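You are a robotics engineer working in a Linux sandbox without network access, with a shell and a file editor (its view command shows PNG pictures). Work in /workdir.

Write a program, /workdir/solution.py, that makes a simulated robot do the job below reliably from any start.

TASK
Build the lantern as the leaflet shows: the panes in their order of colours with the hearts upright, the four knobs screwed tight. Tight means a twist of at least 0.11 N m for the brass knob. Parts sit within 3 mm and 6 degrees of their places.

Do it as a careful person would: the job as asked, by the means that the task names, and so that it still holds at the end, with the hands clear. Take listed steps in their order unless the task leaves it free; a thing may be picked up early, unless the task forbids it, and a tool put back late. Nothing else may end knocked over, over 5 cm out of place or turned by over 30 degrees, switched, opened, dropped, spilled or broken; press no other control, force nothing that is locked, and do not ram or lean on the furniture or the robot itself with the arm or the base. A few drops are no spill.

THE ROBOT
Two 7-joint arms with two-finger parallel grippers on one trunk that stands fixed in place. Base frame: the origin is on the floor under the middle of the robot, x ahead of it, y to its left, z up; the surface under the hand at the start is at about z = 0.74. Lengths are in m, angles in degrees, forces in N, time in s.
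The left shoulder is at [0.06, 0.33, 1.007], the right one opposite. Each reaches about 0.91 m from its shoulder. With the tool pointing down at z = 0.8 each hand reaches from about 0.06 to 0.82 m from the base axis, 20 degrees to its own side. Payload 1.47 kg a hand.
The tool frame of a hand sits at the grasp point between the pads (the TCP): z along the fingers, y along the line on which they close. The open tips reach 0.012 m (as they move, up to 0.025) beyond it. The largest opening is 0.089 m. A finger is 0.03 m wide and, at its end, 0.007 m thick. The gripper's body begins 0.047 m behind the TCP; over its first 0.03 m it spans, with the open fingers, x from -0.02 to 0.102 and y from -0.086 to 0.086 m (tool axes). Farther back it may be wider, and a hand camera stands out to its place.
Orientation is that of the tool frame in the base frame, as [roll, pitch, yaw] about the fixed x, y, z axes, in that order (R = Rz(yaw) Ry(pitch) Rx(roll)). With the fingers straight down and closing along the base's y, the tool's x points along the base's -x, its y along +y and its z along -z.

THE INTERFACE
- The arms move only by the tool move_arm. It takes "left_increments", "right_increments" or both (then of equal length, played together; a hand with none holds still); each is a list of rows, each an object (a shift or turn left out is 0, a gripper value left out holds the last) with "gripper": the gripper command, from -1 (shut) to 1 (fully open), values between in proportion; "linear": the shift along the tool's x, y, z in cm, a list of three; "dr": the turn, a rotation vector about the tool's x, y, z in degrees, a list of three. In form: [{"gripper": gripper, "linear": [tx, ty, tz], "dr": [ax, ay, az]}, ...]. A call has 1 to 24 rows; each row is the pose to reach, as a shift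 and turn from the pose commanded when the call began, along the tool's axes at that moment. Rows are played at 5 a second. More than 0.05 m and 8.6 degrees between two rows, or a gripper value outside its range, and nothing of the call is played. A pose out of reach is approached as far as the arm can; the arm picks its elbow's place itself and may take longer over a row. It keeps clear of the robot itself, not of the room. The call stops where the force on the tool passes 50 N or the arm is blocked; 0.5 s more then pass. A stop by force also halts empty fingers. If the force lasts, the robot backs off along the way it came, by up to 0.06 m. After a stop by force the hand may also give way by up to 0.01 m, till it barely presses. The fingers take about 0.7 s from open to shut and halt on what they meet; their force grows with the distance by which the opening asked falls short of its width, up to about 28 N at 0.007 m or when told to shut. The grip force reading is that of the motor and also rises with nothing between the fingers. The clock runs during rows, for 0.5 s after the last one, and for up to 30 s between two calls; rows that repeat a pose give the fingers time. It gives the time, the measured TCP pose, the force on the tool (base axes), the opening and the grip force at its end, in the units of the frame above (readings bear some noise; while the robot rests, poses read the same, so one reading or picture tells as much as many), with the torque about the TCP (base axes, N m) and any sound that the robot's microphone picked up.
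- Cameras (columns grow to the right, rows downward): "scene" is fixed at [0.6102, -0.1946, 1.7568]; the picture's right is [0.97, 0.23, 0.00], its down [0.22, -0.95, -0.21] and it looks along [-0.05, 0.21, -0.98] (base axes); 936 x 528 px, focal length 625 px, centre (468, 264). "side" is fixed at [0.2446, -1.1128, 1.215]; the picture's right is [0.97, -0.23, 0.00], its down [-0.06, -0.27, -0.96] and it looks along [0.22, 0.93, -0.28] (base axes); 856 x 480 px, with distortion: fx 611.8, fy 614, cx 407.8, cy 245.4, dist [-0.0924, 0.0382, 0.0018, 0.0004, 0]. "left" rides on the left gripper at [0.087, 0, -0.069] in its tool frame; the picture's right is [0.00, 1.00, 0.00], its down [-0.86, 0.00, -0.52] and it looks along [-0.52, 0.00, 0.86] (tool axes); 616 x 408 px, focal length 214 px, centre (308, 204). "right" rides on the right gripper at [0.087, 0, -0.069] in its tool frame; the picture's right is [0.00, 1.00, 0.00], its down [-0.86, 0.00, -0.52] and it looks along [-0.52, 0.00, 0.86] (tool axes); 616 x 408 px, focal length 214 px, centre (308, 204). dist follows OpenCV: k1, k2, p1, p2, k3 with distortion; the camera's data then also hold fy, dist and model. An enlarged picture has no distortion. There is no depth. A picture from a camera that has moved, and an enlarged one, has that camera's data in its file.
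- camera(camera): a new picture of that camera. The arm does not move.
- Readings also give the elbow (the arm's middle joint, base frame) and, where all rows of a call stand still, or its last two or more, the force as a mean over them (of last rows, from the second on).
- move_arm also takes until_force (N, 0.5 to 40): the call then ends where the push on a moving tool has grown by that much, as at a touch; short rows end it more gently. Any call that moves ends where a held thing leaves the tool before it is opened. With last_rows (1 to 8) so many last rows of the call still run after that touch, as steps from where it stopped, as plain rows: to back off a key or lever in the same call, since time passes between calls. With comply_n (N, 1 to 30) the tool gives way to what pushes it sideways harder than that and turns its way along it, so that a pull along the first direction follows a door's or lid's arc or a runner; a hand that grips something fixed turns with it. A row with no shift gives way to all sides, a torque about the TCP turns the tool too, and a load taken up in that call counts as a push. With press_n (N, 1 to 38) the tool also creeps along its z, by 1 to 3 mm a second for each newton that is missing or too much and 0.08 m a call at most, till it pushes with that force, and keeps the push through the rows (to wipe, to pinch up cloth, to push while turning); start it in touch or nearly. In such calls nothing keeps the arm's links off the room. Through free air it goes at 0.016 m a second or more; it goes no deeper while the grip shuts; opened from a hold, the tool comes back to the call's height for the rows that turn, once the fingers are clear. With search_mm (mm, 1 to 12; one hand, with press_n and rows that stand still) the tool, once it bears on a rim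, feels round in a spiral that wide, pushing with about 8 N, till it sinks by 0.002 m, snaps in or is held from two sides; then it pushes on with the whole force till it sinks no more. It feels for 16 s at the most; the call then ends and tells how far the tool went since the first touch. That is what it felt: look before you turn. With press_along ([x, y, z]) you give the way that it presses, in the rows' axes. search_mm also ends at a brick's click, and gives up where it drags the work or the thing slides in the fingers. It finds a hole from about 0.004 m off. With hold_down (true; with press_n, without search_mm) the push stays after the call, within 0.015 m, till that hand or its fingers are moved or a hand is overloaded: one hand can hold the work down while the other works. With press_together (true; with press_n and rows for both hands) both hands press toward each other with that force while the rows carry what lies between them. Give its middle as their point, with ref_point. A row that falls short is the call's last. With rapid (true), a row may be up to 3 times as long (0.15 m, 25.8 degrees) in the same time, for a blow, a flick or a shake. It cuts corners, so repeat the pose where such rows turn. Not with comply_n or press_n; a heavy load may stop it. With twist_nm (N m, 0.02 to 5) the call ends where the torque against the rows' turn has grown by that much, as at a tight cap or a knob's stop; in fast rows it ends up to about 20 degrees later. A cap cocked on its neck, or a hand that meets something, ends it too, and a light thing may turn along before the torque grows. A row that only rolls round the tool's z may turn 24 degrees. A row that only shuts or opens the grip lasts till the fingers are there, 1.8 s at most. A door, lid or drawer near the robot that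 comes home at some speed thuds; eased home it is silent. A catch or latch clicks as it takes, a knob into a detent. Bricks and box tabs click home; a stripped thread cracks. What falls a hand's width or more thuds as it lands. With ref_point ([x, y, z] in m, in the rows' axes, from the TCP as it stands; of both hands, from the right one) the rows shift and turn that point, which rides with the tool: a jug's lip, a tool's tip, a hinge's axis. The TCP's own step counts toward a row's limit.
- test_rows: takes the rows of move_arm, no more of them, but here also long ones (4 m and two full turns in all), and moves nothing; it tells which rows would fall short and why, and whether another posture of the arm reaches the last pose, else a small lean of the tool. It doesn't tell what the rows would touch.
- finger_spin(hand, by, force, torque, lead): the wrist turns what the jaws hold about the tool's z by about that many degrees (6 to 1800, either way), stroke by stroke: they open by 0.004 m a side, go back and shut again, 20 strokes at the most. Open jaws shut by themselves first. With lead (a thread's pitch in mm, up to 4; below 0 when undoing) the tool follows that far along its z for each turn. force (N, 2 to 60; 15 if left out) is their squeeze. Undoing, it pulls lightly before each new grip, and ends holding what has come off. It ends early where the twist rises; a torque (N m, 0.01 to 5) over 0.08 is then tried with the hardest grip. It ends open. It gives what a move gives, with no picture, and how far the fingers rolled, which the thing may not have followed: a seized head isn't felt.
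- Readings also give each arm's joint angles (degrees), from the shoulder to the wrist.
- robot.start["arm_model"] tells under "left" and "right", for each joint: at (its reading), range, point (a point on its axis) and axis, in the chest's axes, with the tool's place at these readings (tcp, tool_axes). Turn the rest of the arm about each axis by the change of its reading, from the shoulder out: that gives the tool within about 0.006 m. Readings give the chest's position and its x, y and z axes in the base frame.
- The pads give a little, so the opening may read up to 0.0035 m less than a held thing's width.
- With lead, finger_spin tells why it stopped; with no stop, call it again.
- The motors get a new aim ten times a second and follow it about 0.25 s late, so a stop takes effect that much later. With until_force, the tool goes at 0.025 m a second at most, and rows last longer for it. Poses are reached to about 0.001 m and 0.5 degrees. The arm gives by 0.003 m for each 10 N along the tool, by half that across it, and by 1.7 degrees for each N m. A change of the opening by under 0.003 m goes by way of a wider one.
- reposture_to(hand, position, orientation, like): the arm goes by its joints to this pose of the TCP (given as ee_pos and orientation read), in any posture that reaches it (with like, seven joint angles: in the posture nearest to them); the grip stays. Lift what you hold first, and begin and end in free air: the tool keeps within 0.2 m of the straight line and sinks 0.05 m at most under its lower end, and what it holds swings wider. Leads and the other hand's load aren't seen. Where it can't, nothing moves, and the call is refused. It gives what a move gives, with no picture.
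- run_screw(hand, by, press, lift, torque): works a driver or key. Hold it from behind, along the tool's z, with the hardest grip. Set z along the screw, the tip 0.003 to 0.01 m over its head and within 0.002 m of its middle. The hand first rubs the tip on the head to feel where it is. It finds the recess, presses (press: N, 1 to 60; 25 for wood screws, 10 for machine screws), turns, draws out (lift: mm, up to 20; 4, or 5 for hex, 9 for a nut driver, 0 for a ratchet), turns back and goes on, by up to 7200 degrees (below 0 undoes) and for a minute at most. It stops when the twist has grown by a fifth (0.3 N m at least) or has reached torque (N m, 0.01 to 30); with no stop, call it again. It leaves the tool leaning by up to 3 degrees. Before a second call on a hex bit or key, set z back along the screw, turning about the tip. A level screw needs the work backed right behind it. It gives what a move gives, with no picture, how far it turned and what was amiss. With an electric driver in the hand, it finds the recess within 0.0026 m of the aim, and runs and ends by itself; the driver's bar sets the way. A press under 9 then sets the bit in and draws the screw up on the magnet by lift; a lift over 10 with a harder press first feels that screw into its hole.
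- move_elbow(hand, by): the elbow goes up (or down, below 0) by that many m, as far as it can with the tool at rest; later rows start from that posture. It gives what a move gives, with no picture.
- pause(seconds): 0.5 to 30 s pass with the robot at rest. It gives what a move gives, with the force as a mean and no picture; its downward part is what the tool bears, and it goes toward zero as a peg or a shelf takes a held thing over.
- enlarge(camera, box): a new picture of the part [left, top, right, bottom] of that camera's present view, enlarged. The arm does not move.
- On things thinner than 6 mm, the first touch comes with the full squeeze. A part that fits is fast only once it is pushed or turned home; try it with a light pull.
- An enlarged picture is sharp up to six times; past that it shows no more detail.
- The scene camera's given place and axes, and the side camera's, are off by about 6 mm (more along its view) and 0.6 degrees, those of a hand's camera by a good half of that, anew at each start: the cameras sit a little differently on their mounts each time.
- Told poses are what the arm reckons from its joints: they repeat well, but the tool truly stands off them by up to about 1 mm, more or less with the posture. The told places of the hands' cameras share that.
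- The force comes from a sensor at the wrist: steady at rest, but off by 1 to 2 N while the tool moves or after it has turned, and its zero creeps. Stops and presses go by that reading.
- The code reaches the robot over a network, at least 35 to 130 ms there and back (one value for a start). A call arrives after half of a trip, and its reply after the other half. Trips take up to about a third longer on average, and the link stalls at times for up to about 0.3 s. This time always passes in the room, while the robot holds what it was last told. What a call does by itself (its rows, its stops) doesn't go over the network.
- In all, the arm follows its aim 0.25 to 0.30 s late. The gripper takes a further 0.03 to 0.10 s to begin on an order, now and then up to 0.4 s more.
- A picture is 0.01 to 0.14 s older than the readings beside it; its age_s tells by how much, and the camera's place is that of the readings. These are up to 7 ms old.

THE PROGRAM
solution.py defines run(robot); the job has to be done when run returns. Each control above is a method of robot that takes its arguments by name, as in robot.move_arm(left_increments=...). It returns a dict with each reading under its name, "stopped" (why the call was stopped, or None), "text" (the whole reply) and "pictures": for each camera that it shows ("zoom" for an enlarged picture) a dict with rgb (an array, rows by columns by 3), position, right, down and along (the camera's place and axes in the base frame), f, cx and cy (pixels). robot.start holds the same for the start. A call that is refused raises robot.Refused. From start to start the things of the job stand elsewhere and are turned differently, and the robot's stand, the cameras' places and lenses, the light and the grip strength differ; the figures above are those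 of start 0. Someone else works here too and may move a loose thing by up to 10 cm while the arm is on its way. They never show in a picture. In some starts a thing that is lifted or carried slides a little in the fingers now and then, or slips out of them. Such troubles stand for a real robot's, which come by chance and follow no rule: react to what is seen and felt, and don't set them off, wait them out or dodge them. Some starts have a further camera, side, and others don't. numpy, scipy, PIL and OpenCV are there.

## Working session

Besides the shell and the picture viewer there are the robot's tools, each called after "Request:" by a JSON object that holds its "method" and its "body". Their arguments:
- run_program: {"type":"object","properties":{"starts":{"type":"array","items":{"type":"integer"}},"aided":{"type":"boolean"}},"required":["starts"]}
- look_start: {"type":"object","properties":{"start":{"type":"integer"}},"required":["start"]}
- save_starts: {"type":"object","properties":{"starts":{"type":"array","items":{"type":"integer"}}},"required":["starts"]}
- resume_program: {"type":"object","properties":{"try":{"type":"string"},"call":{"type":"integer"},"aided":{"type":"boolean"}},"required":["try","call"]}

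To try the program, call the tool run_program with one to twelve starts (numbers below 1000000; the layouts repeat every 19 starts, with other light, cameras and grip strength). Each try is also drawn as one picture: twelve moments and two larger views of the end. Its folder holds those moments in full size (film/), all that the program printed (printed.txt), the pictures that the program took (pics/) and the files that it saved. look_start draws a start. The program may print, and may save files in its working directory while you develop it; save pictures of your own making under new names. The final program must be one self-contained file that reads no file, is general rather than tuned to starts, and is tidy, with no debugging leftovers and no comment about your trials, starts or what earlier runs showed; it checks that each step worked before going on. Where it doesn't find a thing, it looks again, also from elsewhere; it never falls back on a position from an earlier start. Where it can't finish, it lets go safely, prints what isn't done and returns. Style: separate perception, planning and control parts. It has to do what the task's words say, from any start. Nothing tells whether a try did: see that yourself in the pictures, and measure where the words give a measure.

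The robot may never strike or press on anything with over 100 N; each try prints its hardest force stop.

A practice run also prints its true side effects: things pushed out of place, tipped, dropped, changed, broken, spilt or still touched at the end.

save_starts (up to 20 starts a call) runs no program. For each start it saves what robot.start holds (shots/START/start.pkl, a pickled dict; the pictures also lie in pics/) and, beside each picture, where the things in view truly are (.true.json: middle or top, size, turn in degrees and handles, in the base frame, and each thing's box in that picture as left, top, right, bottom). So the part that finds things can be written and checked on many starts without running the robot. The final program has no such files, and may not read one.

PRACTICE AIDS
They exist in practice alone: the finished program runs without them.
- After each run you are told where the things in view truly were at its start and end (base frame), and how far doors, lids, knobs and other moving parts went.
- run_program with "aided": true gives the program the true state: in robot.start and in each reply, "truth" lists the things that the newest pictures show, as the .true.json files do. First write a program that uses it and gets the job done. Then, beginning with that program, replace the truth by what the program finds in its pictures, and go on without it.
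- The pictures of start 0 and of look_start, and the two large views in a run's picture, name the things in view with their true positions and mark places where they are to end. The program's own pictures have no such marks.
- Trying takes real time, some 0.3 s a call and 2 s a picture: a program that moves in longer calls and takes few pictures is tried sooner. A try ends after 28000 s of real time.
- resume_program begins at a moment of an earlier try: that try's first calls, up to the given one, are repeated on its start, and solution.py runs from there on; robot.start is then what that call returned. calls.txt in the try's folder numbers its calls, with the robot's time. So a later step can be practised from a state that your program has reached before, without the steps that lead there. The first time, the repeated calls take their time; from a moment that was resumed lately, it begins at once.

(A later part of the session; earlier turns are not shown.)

```bash
cd /workdir; ls; wc -l src/*; cat build.sh; cat src/00* src/10*
```

```text
build.sh
dev
mkresume.py
mont.py
pics
rep.py
runs
shots
solution.py
src
start0
v
  116 src/00_head.py
  192 src/10_models.py
  351 src/20_perception.py
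  194 src/25_finding.py
   62 src/27_cameras.py
   58 src/30_arm.py
  234 src/35_planning.py
  160 src/40_control.py
  242 src/50_skills.py
  150 src/55_fitting.py
  224 src/60_job.py
 1983 total
#!/bin/bash
cd /workdir
python3 - "$@" <<'P'
import sys,glob
parts=[open(f).read().strip('\n') for f in sorted(glob.glob('src/*.py'))+sys.argv[1:]]
open('solution.py','w').write('\n\n\n'.join(parts)+'\n')
P
python3 -m py_compile solution.py; rm -rf __pycache__
"""Build the lantern as its leaflet shows.

The steps: posts on the rods, tea light into the ring, the panes (blue, green, yellow, red), the roof frame, the
four knobs. The file has these parts: geometry, models of the parts, perception, planning, control and the job.
Lengths are in metres and angles in degrees; a pose is a 4 x 4 matrix in the robot's base frame.
"""
import itertools
import math
from collections import namedtuple
from functools import cached_property

import cv2
import numpy as np
from scipy.optimize import least_squares
from scipy.spatial.transform import Rotation

MM = 0.001
TABLE_Z = 0.74
SIDES = ("left", "right")


class Trouble(Exception):
    """A step has not worked."""


# ======================================================================================================================
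# Geometry
# ======================================================================================================================

def wrap(angle, period=360.0):
    return (angle + period / 2) % period - period / 2


def unit(vectors):
    return vectors / np.maximum(np.linalg.norm(vectors, axis=-1, keepdims=True), 1e-12)


def rigid(shift=(0, 0, 0), turn=(0, 0, 0)):
    """The pose with that position and that rotation vector."""
    pose = np.eye(4)
    pose[:3, :3] = cv2.Rodrigues(np.radians(np.asarray(turn, float)))[0]
    pose[:3, 3] = shift
    return pose


def upright(x, y, z, yaw=0.0):
    return rigid((x, y, z), (0, 0, yaw))


def tool_down(position, yaw):
    """A tool pose with the fingers straight down and the camera's side toward yaw."""
    return upright(*position, yaw) @ np.diag([1.0, -1.0, -1.0, 1.0])


def inverse(pose):
    return np.linalg.inv(pose)


def apply(pose, points):
    return np.asarray(points, float) @ pose[:3, :3].T + pose[:3, 3]


def moved(pose, shift=(0, 0, 0), turn=(0, 0, 0), about=None):
    """The pose turned about a point (its own origin if none is given) and shifted, along the outer frame's axes."""
    about = pose[:3, 3] if about is None else np.asarray(about, float)
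    return rigid(about + shift, turn) @ rigid(-about) @ pose


def raised(pose, by):
    return moved(pose, (0, 0, by))


def at_height(pose, z):
    return raised(pose, z - pose[2, 3])


def turn_of(pose):
    return Rotation.from_matrix(pose[:3, :3]).as_rotvec(degrees=True)


def bearing(vector):
    return math.degrees(math.atan2(vector[1], vector[0]))


def toward(yaw):
    return np.array([math.cos(math.radians(yaw)), math.sin(math.radians(yaw)), 0.0])


def lean_of(pose):
    """The level rotation vector by which the pose's z axis is off the vertical (upward or downward)."""
    axis = pose[:3, 2] * (1 if pose[2, 2] >= 0 else -1)
    hinge = np.array([-axis[1], axis[0], 0.0])
    return unit(hinge) * math.degrees(math.atan2(np.linalg.norm(hinge), axis[2]))


def tilt_of(pose):
    return math.degrees(math.acos(np.clip(pose[2, 2], -1, 1)))


def yaw_of(pose):
    return bearing(moved(pose, turn=-lean_of(pose))[:3, 0])


def apart(first, second):
    """The level distance between two poses."""
    return float(np.linalg.norm(first[:2, 3] - second[:2, 3]))


def hull_of(points):
    return cv2.convexHull(np.asarray(points, np.float32).reshape(-1, 2))[:, 0]


def depth_inside(outline, points):
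    """How far the points lie inside a convex outline."""
    sides, offsets = unit(np.roll(outline, -1, 0) - outline), np.asarray(points)[..., None, :2] - outline
    return (sides[:, 0] * offsets[..., 1] - sides[:, 1] * offsets[..., 0]).min(-1)
# ======================================================================================================================
# Models of the parts and of the gripper
# ======================================================================================================================

BASE_HALF, BASE_FLOOR, RING_RADIUS, RING_TOP = 61 * MM, 18 * MM, 24 * MM, 23.5 * MM
ROD_OFFSET, ROD_TOP = 45 * MM, 133 * MM
POST_WIDTH, POST_HEIGHT = 20 * MM, 100 * MM
PANE_WIDTH, PANE_THICKNESS, PANE_HEIGHT = 77 * MM, 5 * MM, 99 * MM
ROOF_WINDOW, ROOF_THICKNESS = 30 * MM, 8 * MM
KNOB_WIDTH, KNOB_HEIGHT = 22 * MM, 26 * MM
LIGHT_WIDTH = 37.5 * MM
LEAFLET_SLOPE = 59
PEG_OFFSET = 30 * MM


def rectangle(half_x, half_y):
    return [(half_x, half_y), (-half_x, half_y), (-half_x, -half_y), (half_x, -half_y)]


def circle(centre, radius, corners):
    angles = np.arange(corners) * 2 * math.pi / corners
    return np.asarray(centre) + radius * np.column_stack([np.cos(angles), np.sin(angles)])


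def box_corners(low, high):
    return np.array(list(itertools.product(*zip(low, high))), float)


class Shape:
    """What a thing looks like, in its own frame with z up from its foot. The builders take millimetres.

    edges: straight edges and chords of rims; rounds: convex turned pieces, whose outline depends on the view;
    blocks: boxes that make up its square pieces; core: points inside it that show its colour, the tint.
    """

    def __init__(self, name, tint, symmetry, foot=0.0):
        self.name, self.tint, self.symmetry, self.foot = name, tint, symmetry, foot * MM
        self.edges, self.rounds, self.blocks, self.core = [], [], [], np.zeros((0, 3))

    def rim(self, corners, *heights):
        for z in heights:
            points = [np.array([x, y, z]) * MM for x, y in corners]
            self.edges += zip(points, points[1:] + points[:1])
        return self

    def prism(self, corners, low, high):
        self.edges += [(np.array([x, y, low]) * MM, np.array([x, y, high]) * MM) for x, y in corners]
        return self.rim(corners, low, high)

    def block(self, low, high):
        self.blocks.append((np.array(low) * MM, np.array(high) * MM))
        return self

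    def frame(self, outer, inner, low, high):
        for near, far in ((-outer, -inner), (inner, outer)):
            self.block((near, -outer, low), (far, outer, high)).block((-outer, near, low), (outer, far, high))
        return self

    def turned(self, profile, centre=(0, 0), tinted=True):
        rings = [np.column_stack([circle(centre, radius, 48), np.full(48, z)]) for radius, z in profile]
        self.rounds.append((np.vstack(rings) * MM, tinted))
        return self

    def filled(self, places, heights):
        self.core = np.vstack([self.core, np.array([(x, y, z) for x, y in places for z in heights]) * MM])
        return self

    @cached_property
    def bulk(self):
        """Boxes that hold all of it."""
        return self.blocks + [(points.min(0), points.max(0)) for points, _ in self.rounds]

    @cached_property
    def corners(self):
        lows, highs = zip(*self.bulk)
        return box_corners(np.min(lows, 0), np.max(highs, 0))


def base_shape():
    shape = Shape("base", "wood", 90).prism(rectangle(61, 61), 3, 21).rim(rectangle(56, 56), 21)
    shape.block((-61, -61, 2), (61, 61, 18)).frame(61, 56, 2, 21)
    shape.rim(circle((0, 0), 24, 48), 23.5).rim(circle((0, 0), 20, 48), 23.5)
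    for rod in rectangle(45, 45):
        shape.turned([(2.2, 18), (2.2, 125), (2.4, 131.8), (1.6, 133)], rod, tinted=False)
    return shape.filled([*circle((0, 0), 8, 12), *circle((0, 0), 36, 12), *circle((0, 0), 53, 12)], [18])


def post_shape():
    """The grooves face +x and +y."""
    section = [(10, 10), (3, 10), (3, 6), (-3, 6), (-3, 10), (-10, 10), (-10, -10), (10, -10), (10, -3), (6, -3),
               (6, 3), (10, 3)]
    shape = Shape("post", "wood", 360, foot=12).prism(section, 0, 100).rim(circle((0, 0), 3, 16), 0, 100)
    for low, high in (((-10, -10), (6, 6)), ((-10, -10), (10, -3)), ((-10, -10), (-3, 10)), ((3, 3), (10, 10))):
        shape.block((*low, 0), (*high, 100))
    return shape.filled(rectangle(6.5, 6.5), range(20, 101, 20))


def notches_shape():
    """Only the mouths of a post's grooves in its top, which tell how it is turned."""
    shape = post_shape()
    shape.edges = [(np.array([*first, 100]) * MM, np.array([*second, 100]) * MM)
                   for notch in ([(3, 10), (3, 6), (-3, 6), (-3, 10)], [(10, 3), (6, 3), (6, -3), (10, -3)])
                   for first, second in zip(notch, notch[1:])]
    return shape


def full_stand_shape():
    """The four posts on their stand."""
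    shape = Shape("posts", "wood", 90)
    for x, y in rectangle(30, 30):
        shape.prism([(x + dx, y + dy) for dx, dy in rectangle(10, 10)], 12, 112)
        shape.block((x - 10, y - 10, 12), (x + 10, y + 10, 112)).filled([(x, y)], [40, 75, 110])
    return shape


def pane_shape(colour):
    shape = Shape(f"{colour} pane", colour, 180, foot=10).prism(rectangle(38.5, 2.5), 0, 99)
    return shape.block((-38.5, -2.5, 0), (38.5, 2.5, 99)).filled([(x, 0) for x in range(-33, 34, 6)], [85, 92, 98])


def roof_shape():
    shape = Shape("roof frame", "wood", 90, foot=20).frame(61, 30, 0, 8)
    shape.prism(rectangle(61, 61), 0, 8).prism(rectangle(30, 30), 0, 8)
    for hole in rectangle(45, 45):
        shape.rim(circle(hole, 3.25, 12), 8)
    return shape.filled([*circle((0, 0), 50, 12), *rectangle(55, 55), *rectangle(36, 36)], [8])


def knob_shape():
    shape = Shape("knob", "brass", 0).turned([(9, 0), (9, 9)]).turned([(9, 9), (11, 11), (11, 20), (8, 24.3), (4, 26)])
    return shape.filled(circle((0, 0), 7, 8), [12, 20])


def light_shape():
    shape = Shape("tea light", "white", 0).turned([(19, 0), (19, 18), (18, 19.5)])
    shape.turned([(3, 20), (4.5, 26), (1, 38)], tinted=False)
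    return shape.filled(circle((0, 0), 14, 16), [19])


def leaflet_shape():
    """The sheet with its ruled panels; x runs up the sheet from the middle of its lower edge."""
    shape = Shape("leaflet", "white", 360, foot=5).block((-2, -211, -60), (298, 211, 0))
    for low, high, right, left in ((-2, 298, -211, 211), (5, 266.5, -201.5, 201.5), (92, 179.5, -201.5, 201.5),
                                   (92, 266.5, -101, 101), (5, 92, -51.5, 101), (9, 78, -161, -92)):
        shape.rim([(low, right), (high, right), (high, left), (low, left)], 0)
    return shape.filled(list(itertools.product((20, 110, 195), (-190, -80, -10, 90, 190))), [0])


BASE, POST, ROOF, KNOB, LIGHT = base_shape(), post_shape(), roof_shape(), knob_shape(), light_shape()
NOTCHES, FULL_STAND, LEAFLET = notches_shape(), full_stand_shape(), leaflet_shape()
PANES = {colour: pane_shape(colour) for colour in ("blue", "green", "yellow", "red")}
STAND = Shape("post stand", None, 90).block((-50, -50, 0), (50, 50, 12)).block((-33, -33, 12), (33, 33, 34))
RACK = Shape("pane rack", None, 180).block((-30, -85, 0), (30, 85, 28))
REST = Shape("roof rest", None, 90).block((-50, -50, 0), (50, 50, 20))


def tip_reach(opening):
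    """How far the fingertips stand beyond the TCP: the fingers swing on links 55 mm long."""
    return math.sqrt(0.055 ** 2 - (opening / 2 - 0.009) ** 2) - 0.030


def gripper_shape(opening):
    """The gripper in the tool frame: fingers, their links, the body, the wrist and the box on its back."""
    shape = Shape("gripper", None, 360)
    tip, inner = tip_reach(opening) / MM, opening / 2 / MM
    for half_x, near, far, low, high in ((15, inner, inner + 7, tip - 11, tip), (16, inner, inner + 15, tip - 40, tip - 10),
                                         (16, inner, inner + 22, tip - 55, tip - 36), (9, inner, inner + 52, -85, tip - 46)):
        shape.block((-half_x, near, low), (half_x, far, high)).block((-half_x, -far, low), (half_x, -near, high))
    shape.block((-28, -53, -80), (28, 53, -46)).block((-34, -53, -115), (34, 53, -80))
    shape.block((-39, -53, -170), (39, 53, -115)).block((-50, -53, -290), (50, 53, -170))
    return shape.block((-62, -18, -128), (-30, 18, -84))


HAND_CAMERA = Shape("hand camera", None, 360).block((70, -17, -110), (115, 17, -66)).block((30, -8, -135), (75, 8, -95))


class Thing:
    """A shape at a pose, with how well the pictures bear that out (0 to 1)."""

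    def __init__(self, shape, pose, support=0.0):
        self.shape, self.pose, self.support = shape, pose, support

    @property
    def corners(self):
        return apply(self.pose, self.shape.corners)

    @property
    def middle(self):
        return self.corners.mean(0)

    def carried(self, motion):
        return Thing(self.shape, motion @ self.pose, self.support)
```

```bash
cd /workdir; cat src/20*
```

```text
# ======================================================================================================================
# Perception: fitting the models' edges to pictures
# ======================================================================================================================

DIRECTIONS = 8


def ramp(values, zero, one):
    return np.clip((values - zero) / (one - zero), 0, 1)


# How much a pixel looks like each material, from its log ratios red/green and green/blue (both zero for the table)
# and its brightness (about one for the table).
TINTS = {
    "wood": lambda rg, gb, lit: (np.maximum(ramp(rg, 0.1, 0.21), ramp(rg - gb, 0.04, 0.11) * ramp(rg, 0.02, 0.08))
                                 * ramp(rg - gb, 0.5, 0.3) * ramp(gb, 0.7, 0.5) * ramp(lit, 0.72, 0.52)),
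    "brass": lambda rg, gb, lit: ramp(gb, 0.4, 0.7) * ramp(rg, 0.05, 0.16),
    "yellow": lambda rg, gb, lit: ramp(gb - rg, 0.2, 0.4) * ramp(rg, -0.08, -0.01) * ramp(rg, 0.36, 0.24),
    "red": lambda rg, gb, lit: ramp(rg - gb, 0.2, 0.4) * ramp(rg, 0.1, 0.25),
    "green": lambda rg, gb, lit: ramp(rg, -0.04, -0.15) * ramp(gb - 0.4 * rg, -0.06, 0.03),
    "blue": lambda rg, gb, lit: ramp(rg, -0.03, -0.12) * ramp(gb, -0.15, -0.3),
    "white": lambda rg, gb, lit: ramp(gb, 0.0, -0.04) * ramp(gb, -0.25, -0.17) * ramp(abs(rg), 0.15, 0.09) * ramp(lit, 0.4, 0.6),
    "table": lambda rg, gb, lit: ramp(abs(gb - 0.03), 0.15, 0.1) * ramp(abs(rg), 0.11, 0.07) * ramp(lit, 0.25, 0.4),
}


def told_pose(picture):
    pose = rigid(picture["position"])
    axes = np.column_stack([picture["right"], picture["down"], picture["along"]])
    pose[:3, :3] = Rotation.from_matrix(axes).as_matrix()
    return pose


class View:
    """A picture with its camera's pose. white is the table's colour in it; screens are things that block the view."""

    def __init__(self, picture, pose, white=None, screens=(), cache=None):
        self.picture, self.pose, self.screens = picture, pose, list(screens)
        self.rgb = picture["rgb"]
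        self.size = np.array(self.rgb.shape[1::-1])
        self.focal, self.centre = picture["f"], np.array([picture["cx"], picture["cy"]]) - 0.5
        self.white = self.table_colour() if white is None else white
        self.cache = {} if cache is None else cache

    def remounted(self, change):
        """The same picture, with the camera moved by that pose in its own frame."""
        return View(self.picture, self.pose @ change, self.white, self.screens, self.cache)

    @property
    def eye(self):
        return self.pose[:3, 3]

    def project(self, points):
        local = (points - self.eye) @ self.pose[:3, :3]
        return local[..., :2] / np.maximum(local[..., 2:], 0.01) * self.focal + self.centre

    def pixel_size(self, point):
        return max((point - self.eye) @ self.pose[:3, 2], 0.01) / self.focal

    def shows(self, pixels, border=3):
        return ((pixels >= border) & (pixels < self.size - 1 - border)).all(-1)

    def read(self, image, pixels):
        index = np.clip(np.rint(pixels).astype(np.int32), 0, self.size - 1)
        return image[index[..., 1], index[..., 0]]

    def table_colour(self):
        """The cast of the bright pixels on the table in front of the robot."""
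        pixels = self.project(level_grid((0.56, 0.05), (0.12, 0.3), 5 * MM, TABLE_Z))
        colours = self.read(cv2.blur(self.rgb, (3, 3)), pixels[self.shows(pixels)]).astype(float) + 1
        if len(colours) < 50:
            return np.ones(3)
        colours = colours[colours.sum(1) > 0.7 * np.percentile(colours.sum(1), 80)]
        unclipped = colours[colours.max(1) < 250]
        colours = unclipped if len(unclipped) > 50 else colours
        return np.median(colours / colours[:, 1:2], axis=0)

    def cached(self, key, make):
        if key not in self.cache:
            self.cache[key] = make()
        return self.cache[key]

    def tint(self, name):
        def ratios():
            colour = cv2.GaussianBlur(self.rgb.astype(np.float32), (0, 0), 1.0) / self.white.astype(np.float32) + 8
            red, green, blue = cv2.split(colour)
            return np.log(red / green), np.log(green / blue), green / np.float32(np.percentile(green[::4, ::4], 90))
        return self.cached(name, lambda: TINTS[name](*self.cached("ratios", ratios)).astype(np.float32))

    @property
    def soft(self):
        return self.cached("soft", lambda: cv2.GaussianBlur(np.sqrt(self.rgb.astype(np.float32) + 5), (0, 0), 0.8))

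    @property
    def light(self):
        """The picture in linear light, where a blurred edge stays in its true place."""
        return self.cached("light", lambda: cv2.GaussianBlur((self.rgb / np.float32(16)) ** 2.2, (0, 0), 0.8))

    @property
    def edges(self):
        """Thinned edge strength (0 to 1), the edge normals' angle, and the least slope that counts as an edge."""
        def make():
            across, down = (cv2.Sobel(self.soft, -1, *order, scale=1 / 8) for order in ((1, 0), (0, 1)))
            even, odd = (across ** 2 - down ** 2).sum(2), 2 * (across * down).sum(2)
            slope, angle = np.sqrt(np.hypot(even, odd)), np.arctan2(odd, even) / 2
            floor = max(0.1, 2.5 * float(np.median(slope[::3, ::3])))
            rows, columns = np.indices(slope.shape, dtype=np.float32)
            ahead, behind = (cv2.remap(slope, columns + way * np.cos(angle), rows + way * np.sin(angle),
                                       cv2.INTER_LINEAR) for way in (1, -1))
            return ramp(slope, 0.7 * floor, 2.5 * floor) * (slope >= ahead) * (slope >= behind), angle, floor
        return self.cached("edges", make)

    def edge_layers(self, slack):
        """For each direction, how strong an edge of that direction lies within about slack pixels."""
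        def make():
            strength, angle, _ = self.edges
            layers = []
            for index in range(DIRECTIONS):
                off = np.abs(wrap(angle - np.float32(index * math.pi / DIRECTIONS), math.pi))
                layers.append(spread((255 * strength * ramp(off, 0.42, 0.26)).astype(np.uint8), slack))
            return np.dstack(layers)
        return self.cached(("layers", slack), make)


def spread(image, slack):
    wide = cv2.dilate(image, cv2.getStructuringElement(cv2.MORPH_ELLIPSE, (2 * slack + 1,) * 2))
    return cv2.GaussianBlur(wide, (0, 0), 0.5 * slack)


def level_grid(centre, half, step, z=0.0):
    xs, ys = (np.arange(-math.ceil(extent / step), math.ceil(extent / step) + 1) * step for extent in half)
    return np.stack(np.meshgrid(centre[0] + xs, centre[1] + ys, [z], indexing="ij"), -1).reshape(-1, 3)


def behind_boxes(points, eye, boxes, margin):
    """Which points the boxes, grown by the margin, hide from the eye."""
    rays = eye - points
    rays[np.abs(rays) < 1e-9] = 1e-9
    hidden = np.zeros(len(points), bool)
    for low, high in boxes:
        first, second = (low - margin - points) / rays, (high + margin - points) / rays
        enter, leave = np.minimum(first, second).max(1), np.maximum(first, second).min(1)
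        hidden |= (leave > np.maximum(enter, 0)) & (enter < 1)
    return hidden


def hidden_by(view, points, things):
    hidden = np.zeros(len(points), bool)
    for thing in things:
        into = inverse(thing.pose)
        hidden |= behind_boxes(apply(into, points), apply(into, view.eye), thing.shape.bulk, 0.4 * MM)
    return hidden


class Outline:
    """Points along those edges of a thing that a view shows, in the thing's frame, with their normals in the picture."""

    def __init__(self, view, thing, others=(), spacing=4.0):
        shape, eye = thing.shape, apply(inverse(thing.pose), view.eye)
        project = lambda points: view.project(apply(thing.pose, points))
        pieces = [(np.array(shape.edges).reshape(-1, 2, 3), True, math.inf)]
        hulls = []
        for points, tinted in shape.rounds:
            pixels = project(points).astype(np.float32)
            order = cv2.convexHull(pixels, returnPoints=False)[:, 0]
            distance = np.linalg.norm(points.mean(0) - eye)
            pieces.append((np.stack([points[order], points[np.roll(order, -1)]], 1), tinted, distance))
            hulls.append((pixels[order], distance))
        ends = np.vstack([piece[0] for piece in pieces])
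        tinted, distance = (np.concatenate([np.full(len(piece[0]), piece[k]) for piece in pieces]) for k in (1, 2))

        drawn = project(ends[:, 1]) - project(ends[:, 0])
        lengths = np.linalg.norm(drawn, axis=1) / spacing
        counts = np.clip(np.rint(lengths), 1, 80).astype(int)
        edge = np.repeat(np.arange(len(ends)), counts)
        share = (np.arange(len(edge)) - (np.cumsum(counts) - counts)[edge] + 0.5) / counts[edge]
        points = ends[edge, 0] + share[:, None] * (ends[edge, 1] - ends[edge, 0])
        weights, pixels = np.minimum(lengths / counts, 1.5)[edge], project(points)

        seen = ~behind_boxes(points, eye, shape.blocks, -0.05 * MM)
        for hull, hull_distance in hulls:
            sides, offsets = np.roll(hull, -1, 0) - hull, pixels[:, None] - hull
            inside = (sides[:, 0] * offsets[..., 1] - sides[:, 1] * offsets[..., 0] > 0).all(1)
            seen &= ~(inside & (distance[edge] > hull_distance))
        whole = weights[seen].sum()
        seen &= view.shows(pixels)
        blockers = [other for other in [*others, *view.screens] if other is not thing]
        seen[seen] = ~hidden_by(view, apply(thing.pose, points[seen]), blockers)

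        self.points, self.pixels, self.weights, self.tinted = points[seen], pixels[seen], weights[seen], tinted[edge][seen]
        self.normals = unit(drawn[edge][seen])[:, ::-1] * (1, -1)
        self.share_seen = self.weights.sum() / max(whole, 1e-9)


def trace(view, outline, tint, reach):
    """Look across each outline point for an edge: its offset in pixels and how far it is to be trusted (0 to 1)."""
    if not len(outline.points):
        return np.zeros(0), np.zeros(0)
    steps = np.arange(-math.ceil(reach) - 3, math.ceil(reach) + 3.1, 0.5)
    lines = outline.pixels[:, None] + outline.normals[:, None] * steps[:, None]
    along = outline.normals[:, None, ::-1] * (1, -1)

    def sample(image):
        return sum(cv2.remap(image, (lines + shift * along).astype(np.float32), None, cv2.INTER_CUBIC,
                             borderMode=cv2.BORDER_REPLICATE) for shift in (-1.5, 0, 1.5)) / 3

    slope, rise = (np.linalg.norm(np.roll(colour, -1, 1) - np.roll(colour, 1, 1), axis=2)
                   for colour in (sample(view.soft), sample(view.light)))
    before, after, own = np.roll(rise, 1, 1), np.roll(rise, -1, 1), sample(view.tint(tint))
    inner, outer = np.roll(own, 5, 1), np.roll(own, -5, 1)
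    gate = ramp(np.maximum(inner, outer), -0.2, 0.6) * (0.7 + 0.3 * np.minimum(np.abs(inner - outer), 1))
    gate[~outline.tinted] = 0.8
    floor = view.edges[2]
    trust = (rise >= before) * (rise > after) * ramp(slope, 0.6 * floor, 1.8 * floor) * gate
    trust *= (0.6 + 0.4 * slope / (slope + 0.7)) * (np.abs(steps) <= reach)
    best = (np.arange(len(lines)), (trust * np.exp(-(steps / reach) ** 2)).argmax(1))
    bend = np.minimum(before[best] - 2 * rise[best] + after[best], -1e-6)
    return steps[best[1]] + np.clip(0.25 * (before[best] - after[best]) / bend, -0.3, 0.3), trust[best]


def adjust(stage, spreads, others=(), reach=3 * MM):
    """Find the values for which the things lie on the edges in their views.

    stage(values) gives the views and the things; spreads are the values' likely sizes, zero for a fixed one.
    """
    spreads = np.asarray(spreads, float)
    free = np.flatnonzero(spreads)
    basis, state = np.diag(spreads)[free], np.zeros(len(free))
    for shrink in (1, 0.7, 0.45, 0.3, 0.15, 0):
        views, things = stage(state @ basis)
        marks = []
        for (v, view), (t, thing) in itertools.product(enumerate(views), enumerate(things)):
            pixel = view.pixel_size(thing.middle)
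            width = min(max(shrink * reach / pixel, 0.5 * MM / pixel, 2.0), 40)
            outline = Outline(view, thing, [*things, *others])
            offsets, trust = trace(view, outline, thing.shape.tint, width)
            noise = 3 * math.hypot(0.3, 0.1 * MM / pixel)
            marks.append((v, t, outline, offsets, trust ** 2 * outline.weights / noise ** 2, np.full(len(trust), width / 3)))

        def misses(at):
            views, things = stage(at @ basis)
            return np.concatenate([
                ((views[v].project(apply(things[t].pose, line.points)) - line.pixels) * line.normals).sum(1) - offsets
                for v, t, line, offsets, _, _ in marks])

        miss = misses(state)
        slopes = np.column_stack([(misses(state + 0.01 * axis) - miss) / 0.01 for axis in np.eye(len(free))])
        weights, scale = (np.concatenate([mark[k] for mark in marks]) for k in (4, 5))
        change = np.zeros(len(free))
        for softness in (3, 2, 1, 1, 1):
            weighted = slopes.T * weights / (1 + ((miss + slopes @ change) / (softness * scale)) ** 2) ** 2
            change = -np.linalg.solve(weighted @ slopes + np.eye(len(free)), weighted @ miss + state)
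        state = state + change
    return state @ basis


def support(view, thing, others=()):
    """How well the view bears the thing out, by its edges and its colour: 0 to 1."""
    outline = Outline(view, thing, others)
    core = apply(thing.pose, thing.shape.core)
    blockers = [other for other in [*others, *view.screens] if other is not thing]
    core = view.project(core[~hidden_by(view, core, blockers)])
    core = core[view.shows(core)]
    if outline.weights.sum() < 4:
        return 0.0
    _, trust = trace(view, outline, thing.shape.tint, max(1.5, 0.5 * MM / view.pixel_size(thing.middle)))
    colour = view.read(view.tint(thing.shape.tint), core).mean() if len(core) else 0.5
    edges = np.average(ramp(trust, 0.1, 0.55), weights=outline.weights)
    return float(edges * ramp(colour, 0.05, 0.5) * ramp(outline.share_seen, 0.05, 0.3))


def fit(views, things, spreads, others=(), frame=None, reach=3 * MM):
    """Move the things as one onto their edges. The spreads are shifts and turns along the frame's axes."""
    frame = upright(*things[0].pose[:3, 3]) if frame is None else frame
    back = inverse(frame)

    def stage(values):
        motion = frame @ rigid(values[:3], values[3:]) @ back
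        return views, [thing.carried(motion) for thing in things]

    fitted = stage(adjust(stage, spreads, others, reach))[1]
    for thing in fitted:
        thing.support = max(support(view, thing, [*fitted, *others]) for view in views)
    return fitted


def resting(shape, height=0.5 * MM, tilt=0.0):
    """Spreads for a thing that stands or lies on something level."""
    return 10 * MM, 10 * MM, height, tilt, tilt, 10 if shape.symmetry else 0


def standing(shape, yaws=None):
    """The poses over the origin in which the thing stands upright where it is kept."""
    if yaws is None:
        radius = np.linalg.norm(shape.corners[0, :2])
        yaws = np.arange(0, shape.symmetry or 1, 15 if radius < 0.02 else 5)
    return [upright(0, 0, TABLE_Z + shape.foot, yaw) for yaw in yaws]


def search(view, shape, stances, places, step, others=(), keep=4, spreads=None):
    """Try each stance at each place, a grid of that step. Returns the best few things, fitted, the best first."""
    tint, hits = view.tint(shape.tint), []
    core = shape.core[::max(1, len(shape.core) // 12)]
    middle = np.mean([apply(stance, core).mean(0) for stance in stances], axis=0)
    places = places[view.shows(view.project(places + middle))]
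    places = places[~hidden_by(view, places + middle, others)]
    if not len(places):
        return []
    pixel = view.pixel_size(places.mean(0) + middle)
    slack = int(np.clip(round(0.8 * step / pixel), 1, 16))
    layers, gate = view.edge_layers(slack), spread(tint, slack + 2)
    cells = np.unique(np.floor(places / (0.12 * pixel * view.focal)), axis=0, return_inverse=True)[1].ravel()
    spacing = max(4.0, np.linalg.norm(np.ptp(shape.corners, axis=0)) / pixel / 25)
    for stance in stances:
        colour = view.read(tint, view.project(places[:, None] + apply(stance, core))).mean(1)
        for cell in np.unique(cells[colour > 0.3]):
            chosen = (cells == cell) & (colour > 0.3)
            outline = Outline(view, Thing(shape, moved(stance, places[chosen].mean(0))), others, spacing)
            if outline.share_seen < 0.2:
                continue
            pixels = view.project(places[chosen][:, None] + apply(stance, outline.points))
            index = np.clip(np.rint(pixels).astype(np.int32), 0, view.size - 1)
            angles = np.arctan2(outline.normals[:, 1], outline.normals[:, 0])
            found = layers[index[..., 1], index[..., 0], np.rint(angles * DIRECTIONS / math.pi).astype(int) % DIRECTIONS]
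            found = found * np.where(outline.tinted, 0.3 + 0.7 * gate[index[..., 1], index[..., 0]], 1)
            scores = found @ outline.weights / outline.weights.sum() * ramp(colour[chosen], 0, 0.7)
            hits += [(scores[k], moved(stance, places[chosen][k])) for k in np.argsort(-scores)[:4 * keep]]

    picked = []
    for _, pose in sorted(hits, key=lambda hit: -hit[0])[:1500]:
        if len(picked) < keep and not any(alike(shape, pose, other, 2.5 * step) for other in picked):
            picked.append(pose)
    spreads = resting(shape) if spreads is None else spreads
    things = [fit([view], [Thing(shape, pose)], spreads, others, reach=1.3 * step)[0] for pose in picked]
    return sorted(things, key=lambda thing: -thing.support)


def alike(shape, first, second, distance):
    if apart(first, second) > distance:
        return False
    change = first[:3, :3].T @ second[:3, :3]
    return change[2, 2] > 0.9 and (not shape.symmetry or abs(wrap(bearing(change[:, 0]), shape.symmetry)) < 25)


def distinct(things, least_support, gap):
    """The well supported things that keep that gap from better ones."""
    kept = []
    for thing in things:
        if thing.support >= least_support and all(np.linalg.norm(thing.middle - k.middle) > gap for k in kept):
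            kept.append(thing)
    return kept
```

```bash
cd /workdir; cat src/25* src/27*
```

```text
# ======================================================================================================================
# Perception: finding the things
# ======================================================================================================================

WORK_AREA = (0.64, 0.08), (0.30, 0.54)
TABLE_DEPTH = 0.42
LIKELY, SURE = 0.45, 0.62


def table_outline(view):
    """The corners of the table top, from the front strip of what has its colour; walls of that colour lie behind."""
    step = 4 * MM
    places = level_grid(*WORK_AREA, step, TABLE_Z)
    pixels = view.project(places)
    bare = (view.read(view.tint("table"), pixels) > 0.5) & view.shows(pixels)
    bare = bare.reshape(len(np.unique(places[:, 0])), -1).astype(np.uint8)
    count, labels = cv2.connectedComponents(cv2.morphologyEx(bare, cv2.MORPH_OPEN, np.ones((4, 4), np.uint8)))
    areas = np.bincount(labels.ravel(), minlength=count) * step ** 2
    chosen = (labels.ravel() > 0) & (areas[labels.ravel()] > 0.004)
    if not chosen.any():
        raise Trouble("the table was not found")
    points = places[chosen, :2]
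    hull = hull_of(points)
    sides = np.roll(hull, -1, 0) - hull
    along = -unit(sides[sides[:, 1].argmin()])
    back = np.array([along[1], -along[0]])
    front = (points @ back).min()
    right, left = np.percentile(points[points @ back < front + 0.15] @ along, (0, 100))
    corners = ((front, right), (front + TABLE_DEPTH, right), (front + TABLE_DEPTH, left), (front, left))
    return np.array([depth * back + width * along for depth, width in corners])


def footprint(thing):
    return hull_of(thing.corners[:, :2])


def table_places(outline, step, taken=()):
    places = level_grid(*WORK_AREA, step)
    places = places[depth_inside(outline, places) > -10 * MM]
    for thing in taken:
        places = places[depth_inside(footprint(thing), places) < 0]
    return places


def places_near(pose, radius, step):
    return level_grid(pose[:2, 3], (radius, radius), step)


def turned_like(thing, pose):
    """The thing in that one of its like-looking turns which is nearest to the pose's."""
    off = bearing((thing.pose[:3, :3].T @ pose[:3, :3])[:, 0])
    turn = off - wrap(off, thing.shape.symmetry) if thing.shape.symmetry else off
    return Thing(thing.shape, thing.pose @ upright(0, 0, 0, turn), thing.support)


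def best_of(things, least_support):
    best = max(things, key=lambda thing: thing.support, default=None)
    return best if best is not None and best.support >= least_support else None


def find_base_roughly(view, places, step, depth_doubt):
    """The base as a camera sees it whose own place is still in doubt, and so at a free height."""
    spreads = resting(BASE, depth_doubt, 0.5)
    found = search(view, BASE, standing(BASE), places, step, keep=3, spreads=spreads)
    sight = lambda thing: unit(thing.middle - view.eye)
    tries = [Thing(BASE, moved(thing.pose, share * depth_doubt * sight(thing))) for thing in found[:2]
             for share in (-1.5, -0.7, 0, 0.7, 1.5)]
    return best_of([fit([view], [thing], spreads)[0] for thing in tries], LIKELY)


def calibrate(views, sightings, mount_spreads, base, base_spread):
    """The change of a camera's mount, and the base on the table, that agree with the base as sighted in each view."""
    spreads = np.array([*mount_spreads, base_spread, base_spread, 1000 * base_spread])
    base = upright(*base.pose[:2, 3], TABLE_Z, yaw_of(base.pose))
    targets = [view.project(turned_like(thing, base).corners) for view, thing in zip(views, sightings)]

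    def stage(values):
        thing = Thing(BASE, moved(base, (*values[6:8], 0), (0, 0, values[8])))
        return [view.remounted(rigid(values[:3], values[3:6])) for view in views], [thing]

    def misses(scaled):
        shifted, (thing,) = stage(scaled * spreads)
        return np.concatenate([scaled, *((view.project(thing.corners) - target).ravel()
                                         for view, target in zip(shifted, targets))])

    values = least_squares(misses, np.zeros(len(spreads))).x * spreads
    values = values + adjust(lambda more: stage(values + more), spreads, reach=1.5 * MM)
    shifted, (thing,) = stage(values)
    thing.support = min(support(view, thing) for view in shifted)
    return rigid(values[:3], values[3:6]), thing


def find_leaflet(view, outline):
    slope = rigid(turn=(0, -LEAFLET_SLOPE, 0))
    stances = [stance @ slope for stance in standing(LEAFLET, np.arange(-30, 31, 2))]
    return best_of(search(view, LEAFLET, stances, table_places(outline, 6 * MM), 6 * MM, keep=3,
                          spreads=resting(LEAFLET, 3 * MM, 1.0)), 0.3)


def find_standing(view, shape, places, step, others, count):
    """The likely places of the things of one shape that stand as they are kept, the likeliest first."""
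    stances = standing(shape, np.arange(0, 90, 15) if shape is POST else None)
    found = search(view, shape, stances, places, step, others, 2 + 3 * count, resting(shape, 1.5 * MM))
    if shape is POST:
        found = sorted((with_grooves([view], post, others) for post in distinct(found, 0.3, 8 * MM)),
                       key=lambda post: -post.support)
    return distinct(found, LIKELY, 20 * MM)


def with_grooves(views, post, others, spreads=resting(POST)):
    """The post, turned by quarter turns till its grooves are where the views show them."""
    def merit(thing):
        return sum(support(view, thing, others) + support(view, Thing(NOTCHES, thing.pose), others) for view in views)

    turns = [Thing(POST, post.pose @ upright(0, 0, 0, turn)) for turn in (0, 90, 180, 270)]
    return max((fit(views, [thing], spreads, others, reach=1.5 * MM)[0] for thing in turns), key=merit)


def rack_under(panes):
    middle = np.mean([pane.pose[:2, 3] for pane in panes], axis=0)
    return Thing(RACK, upright(*middle, TABLE_Z, yaw_of(panes[0].pose)))


def refind(view, thing, others, radius):
    """The thing, standing as it is believed to, within the radius of its believed place; None if it isn't there."""
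    shape = thing.shape
    step = max(2 * MM, 4 * view.pixel_size(thing.middle), radius / 30)
    yaws = np.arange(0, 90, 15) if shape is POST else None
    stances = [upright(0, 0, thing.pose[2, 3], yaw_of(stance) + yaw_of(thing.pose)) for stance in standing(shape, yaws)]
    spreads = resting(shape, MM, 1.0)
    found = search(view, shape, stances, places_near(thing.pose, radius, step), step, others, 4, spreads)
    found = sorted(found + fit([view], [thing], spreads, others, reach=4 * MM), key=lambda option: -option.support)
    if shape is POST:
        found = [with_grooves([view], post, others, spreads) for post in found[:2]]
    best = best_of(found, SURE)
    return best and turned_like(best, thing.pose)


def fit_lantern(view, lantern, others):
    """The lantern's parts, moved as one to where the view shows them; None if it doesn't show them near there."""
    for reach in (4 * MM, 10 * MM, 20 * MM):
        fitted = fit([view], lantern, resting(BASE, 0.7 * MM, 0.1), others, reach=reach)
        fitted = fit([view], fitted, resting(BASE, 0.3 * MM), others, reach=1.5 * MM)
        lengths = np.array([Outline(view, thing, [*fitted, *others]).weights.sum() for thing in fitted])
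        if lengths @ [thing.support for thing in fitted] > SURE * (lengths.sum() + 10):
            return fitted
    return None


def find_lantern(view, lantern, places):
    """The lantern's parts, wherever on the table they now stand."""
    fitted = fit_lantern(view, lantern, [])
    if not fitted:
        top = [thing for thing in lantern if thing.shape in (BASE, ROOF)][-1]
        stances = [at_height(stance, top.pose[2, 3]) for stance in standing(top.shape)]
        for option in search(view, top.shape, stances, places, 5 * MM, keep=6):
            motion = turned_like(option, top.pose).pose @ inverse(top.pose)
            fitted = fitted or fit_lantern(view, [thing.carried(motion) for thing in lantern], [])
    return on_table(fitted) if fitted else lantern


def on_table(lantern):
    """The lantern's parts without the view's error in height and tilt."""
    base = lantern[0].pose
    return [thing.carried(upright(*base[:2, 3], TABLE_Z, yaw_of(base)) @ inverse(base)) for thing in lantern]


def fit_in_hand(view, shape, tool, in_tool, others):
    """Where a held thing truly is. Flat pads leave it free to slide and to pivot between them."""
    sag = 2.0 if shape is ROOF else 0.2
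    spreads = (1.5 * MM, 0.7 * MM, 2 * MM, sag, 2.0, 0.4 if shape.symmetry else 0)
    pads = tool @ rigid((0, 0, 15 * MM))

    def tried(shift, pivot, reach):
        start = Thing(shape, pads @ rigid(shift, (0, pivot, 0)) @ inverse(pads) @ tool @ in_tool)
        return fit([view], [start], spreads, others, pads, reach)[0]

    best = tried((0, 0, 0), 0, 5 * MM)
    if best.support < 0.8:
        slid = [tried((0, 0, z * MM), pivot, 5 * MM) for z in (0, 5, 10) for pivot in (-12, -6, 0, 6, 12)]
        best = best_of(slid, best.support + 0.06) or best
    return best


def find_grooves(view, lantern, pane_pose, others):
    """The upper ends of the bottoms of the two grooves for a pane at that pose, the one nearer the camera first."""
    ends = []
    for post in sorted((thing for thing in lantern if thing.shape is POST), key=lambda p: apart(p.pose, pane_pose))[:2]:
        top = raised(post.pose, POST_HEIGHT)
        rest = [thing for thing in [*lantern, *others] if thing is not post]
        seen = fit([view], [post], (0.6 * MM, 0.6 * MM, 0, 0.4, 0.4, 3), rest, top, 1.5 * MM)[0]
        bottoms = apply(seen.pose, [(6 * MM, 0, POST_HEIGHT), (0, 6 * MM, POST_HEIGHT)])
        ends.append(min(bottoms, key=lambda point: np.linalg.norm(point - pane_pose[:3, 3])))
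    return sorted(ends, key=lambda point: np.linalg.norm(point - view.eye))
# ======================================================================================================================
# Perception: the cameras
# ======================================================================================================================

class SceneCamera:
    """The fixed camera over the table. mount is what has been learnt about the error of its told pose."""

    MOUNT_SPREADS = (6 * MM, 6 * MM, 15 * MM, 0.6, 0.6, 0.6)

    def __init__(self, link):
        self.link, self.mount = link, np.eye(4)

    def view(self, times=3):
        """The whole picture, enlarged tile by tile where it shows the work area."""
        whole = self.link.call("camera", camera="scene")["pictures"]["scene"]
        coarse = View(whole, told_pose(whole) @ self.mount)
        tile = coarse.size // times
        rgb = cv2.resize(whole["rgb"], None, fx=times, fy=times, interpolation=cv2.INTER_CUBIC)
        pixels = coarse.project(level_grid(*WORK_AREA, 20 * MM, TABLE_Z))
        for corner in np.unique(pixels[coarse.shows(pixels)] // tile, axis=0).astype(int) * tile:
            part = self.link.call("enlarge", camera="scene", box=[*corner.tolist(), *(corner + tile).tolist()])
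            part = part["pictures"]["zoom"]
            scale = times * whole["f"] / part["f"]
            shift = [times * whole[key] - 0.5 - scale * (part[key] - 0.5) for key in ("cx", "cy")]
            cv2.warpAffine(part["rgb"], np.column_stack([scale * np.eye(2), shift]), rgb.shape[1::-1], rgb,
                           cv2.INTER_NEAREST, cv2.BORDER_TRANSPARENT)
        return View({"rgb": rgb, **{key: times * whole[key] for key in ("f", "cx", "cy")}}, coarse.pose)


class HandCamera:
    """The camera on a hand. Its place is reckoned from the tool's reading, so that seen and commanded places agree."""

    MOUNT_SPREADS = (4 * MM, 4 * MM, 6 * MM, 0.4, 0.4, 0.4)

    def __init__(self, link, hand):
        self.link, self.hand = link, hand
        self.mount, self.white = np.eye(4), None
        self.whole = link.call("camera", camera=hand.side)["pictures"][hand.side]
        self.seat = inverse(hand.pose) @ told_pose(self.whole)

    def foreseen(self, tool, opening):
        """A view, good for its geometry alone, as it would be from that tool pose."""
        return View(self.whole, tool @ self.seat @ self.mount, np.ones(3), [Thing(gripper_shape(opening), tool)])

    def view(self, things=(), margin=0.0):
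        """A new picture, enlarged to just show the things with that margin; the whole one if none are given."""
        if things:
            box = self.box_around(np.vstack([thing.corners for thing in things]), margin)
            picture = self.link.call("enlarge", camera=self.hand.side, box=box)["pictures"]["zoom"]
        else:
            picture = self.link.call("camera", camera=self.hand.side)["pictures"][self.hand.side]
        pose, tool = told_pose(picture), self.hand.pose
        pose[:3, 3] = (tool @ self.seat)[:3, 3]
        return View(picture, pose @ self.mount, self.white, [Thing(gripper_shape(self.hand.opening), tool)])

    def box_around(self, points, margin):
        view = self.foreseen(self.hand.pose, 0.0)
        spread_out = points[:, None] + [(*corner, 0) for corner in rectangle(margin, margin)]
        pixels = np.clip(view.project(spread_out).reshape(-1, 2), 0, view.size)
        size = view.size * np.clip((np.ptp(pixels, axis=0) / view.size).max(), 1 / 5, 1)
        corner = np.clip((pixels.min(0) + pixels.max(0) - size) / 2, 0, view.size - size)
        return np.rint([*corner, *(corner + size)]).astype(int).tolist()
```

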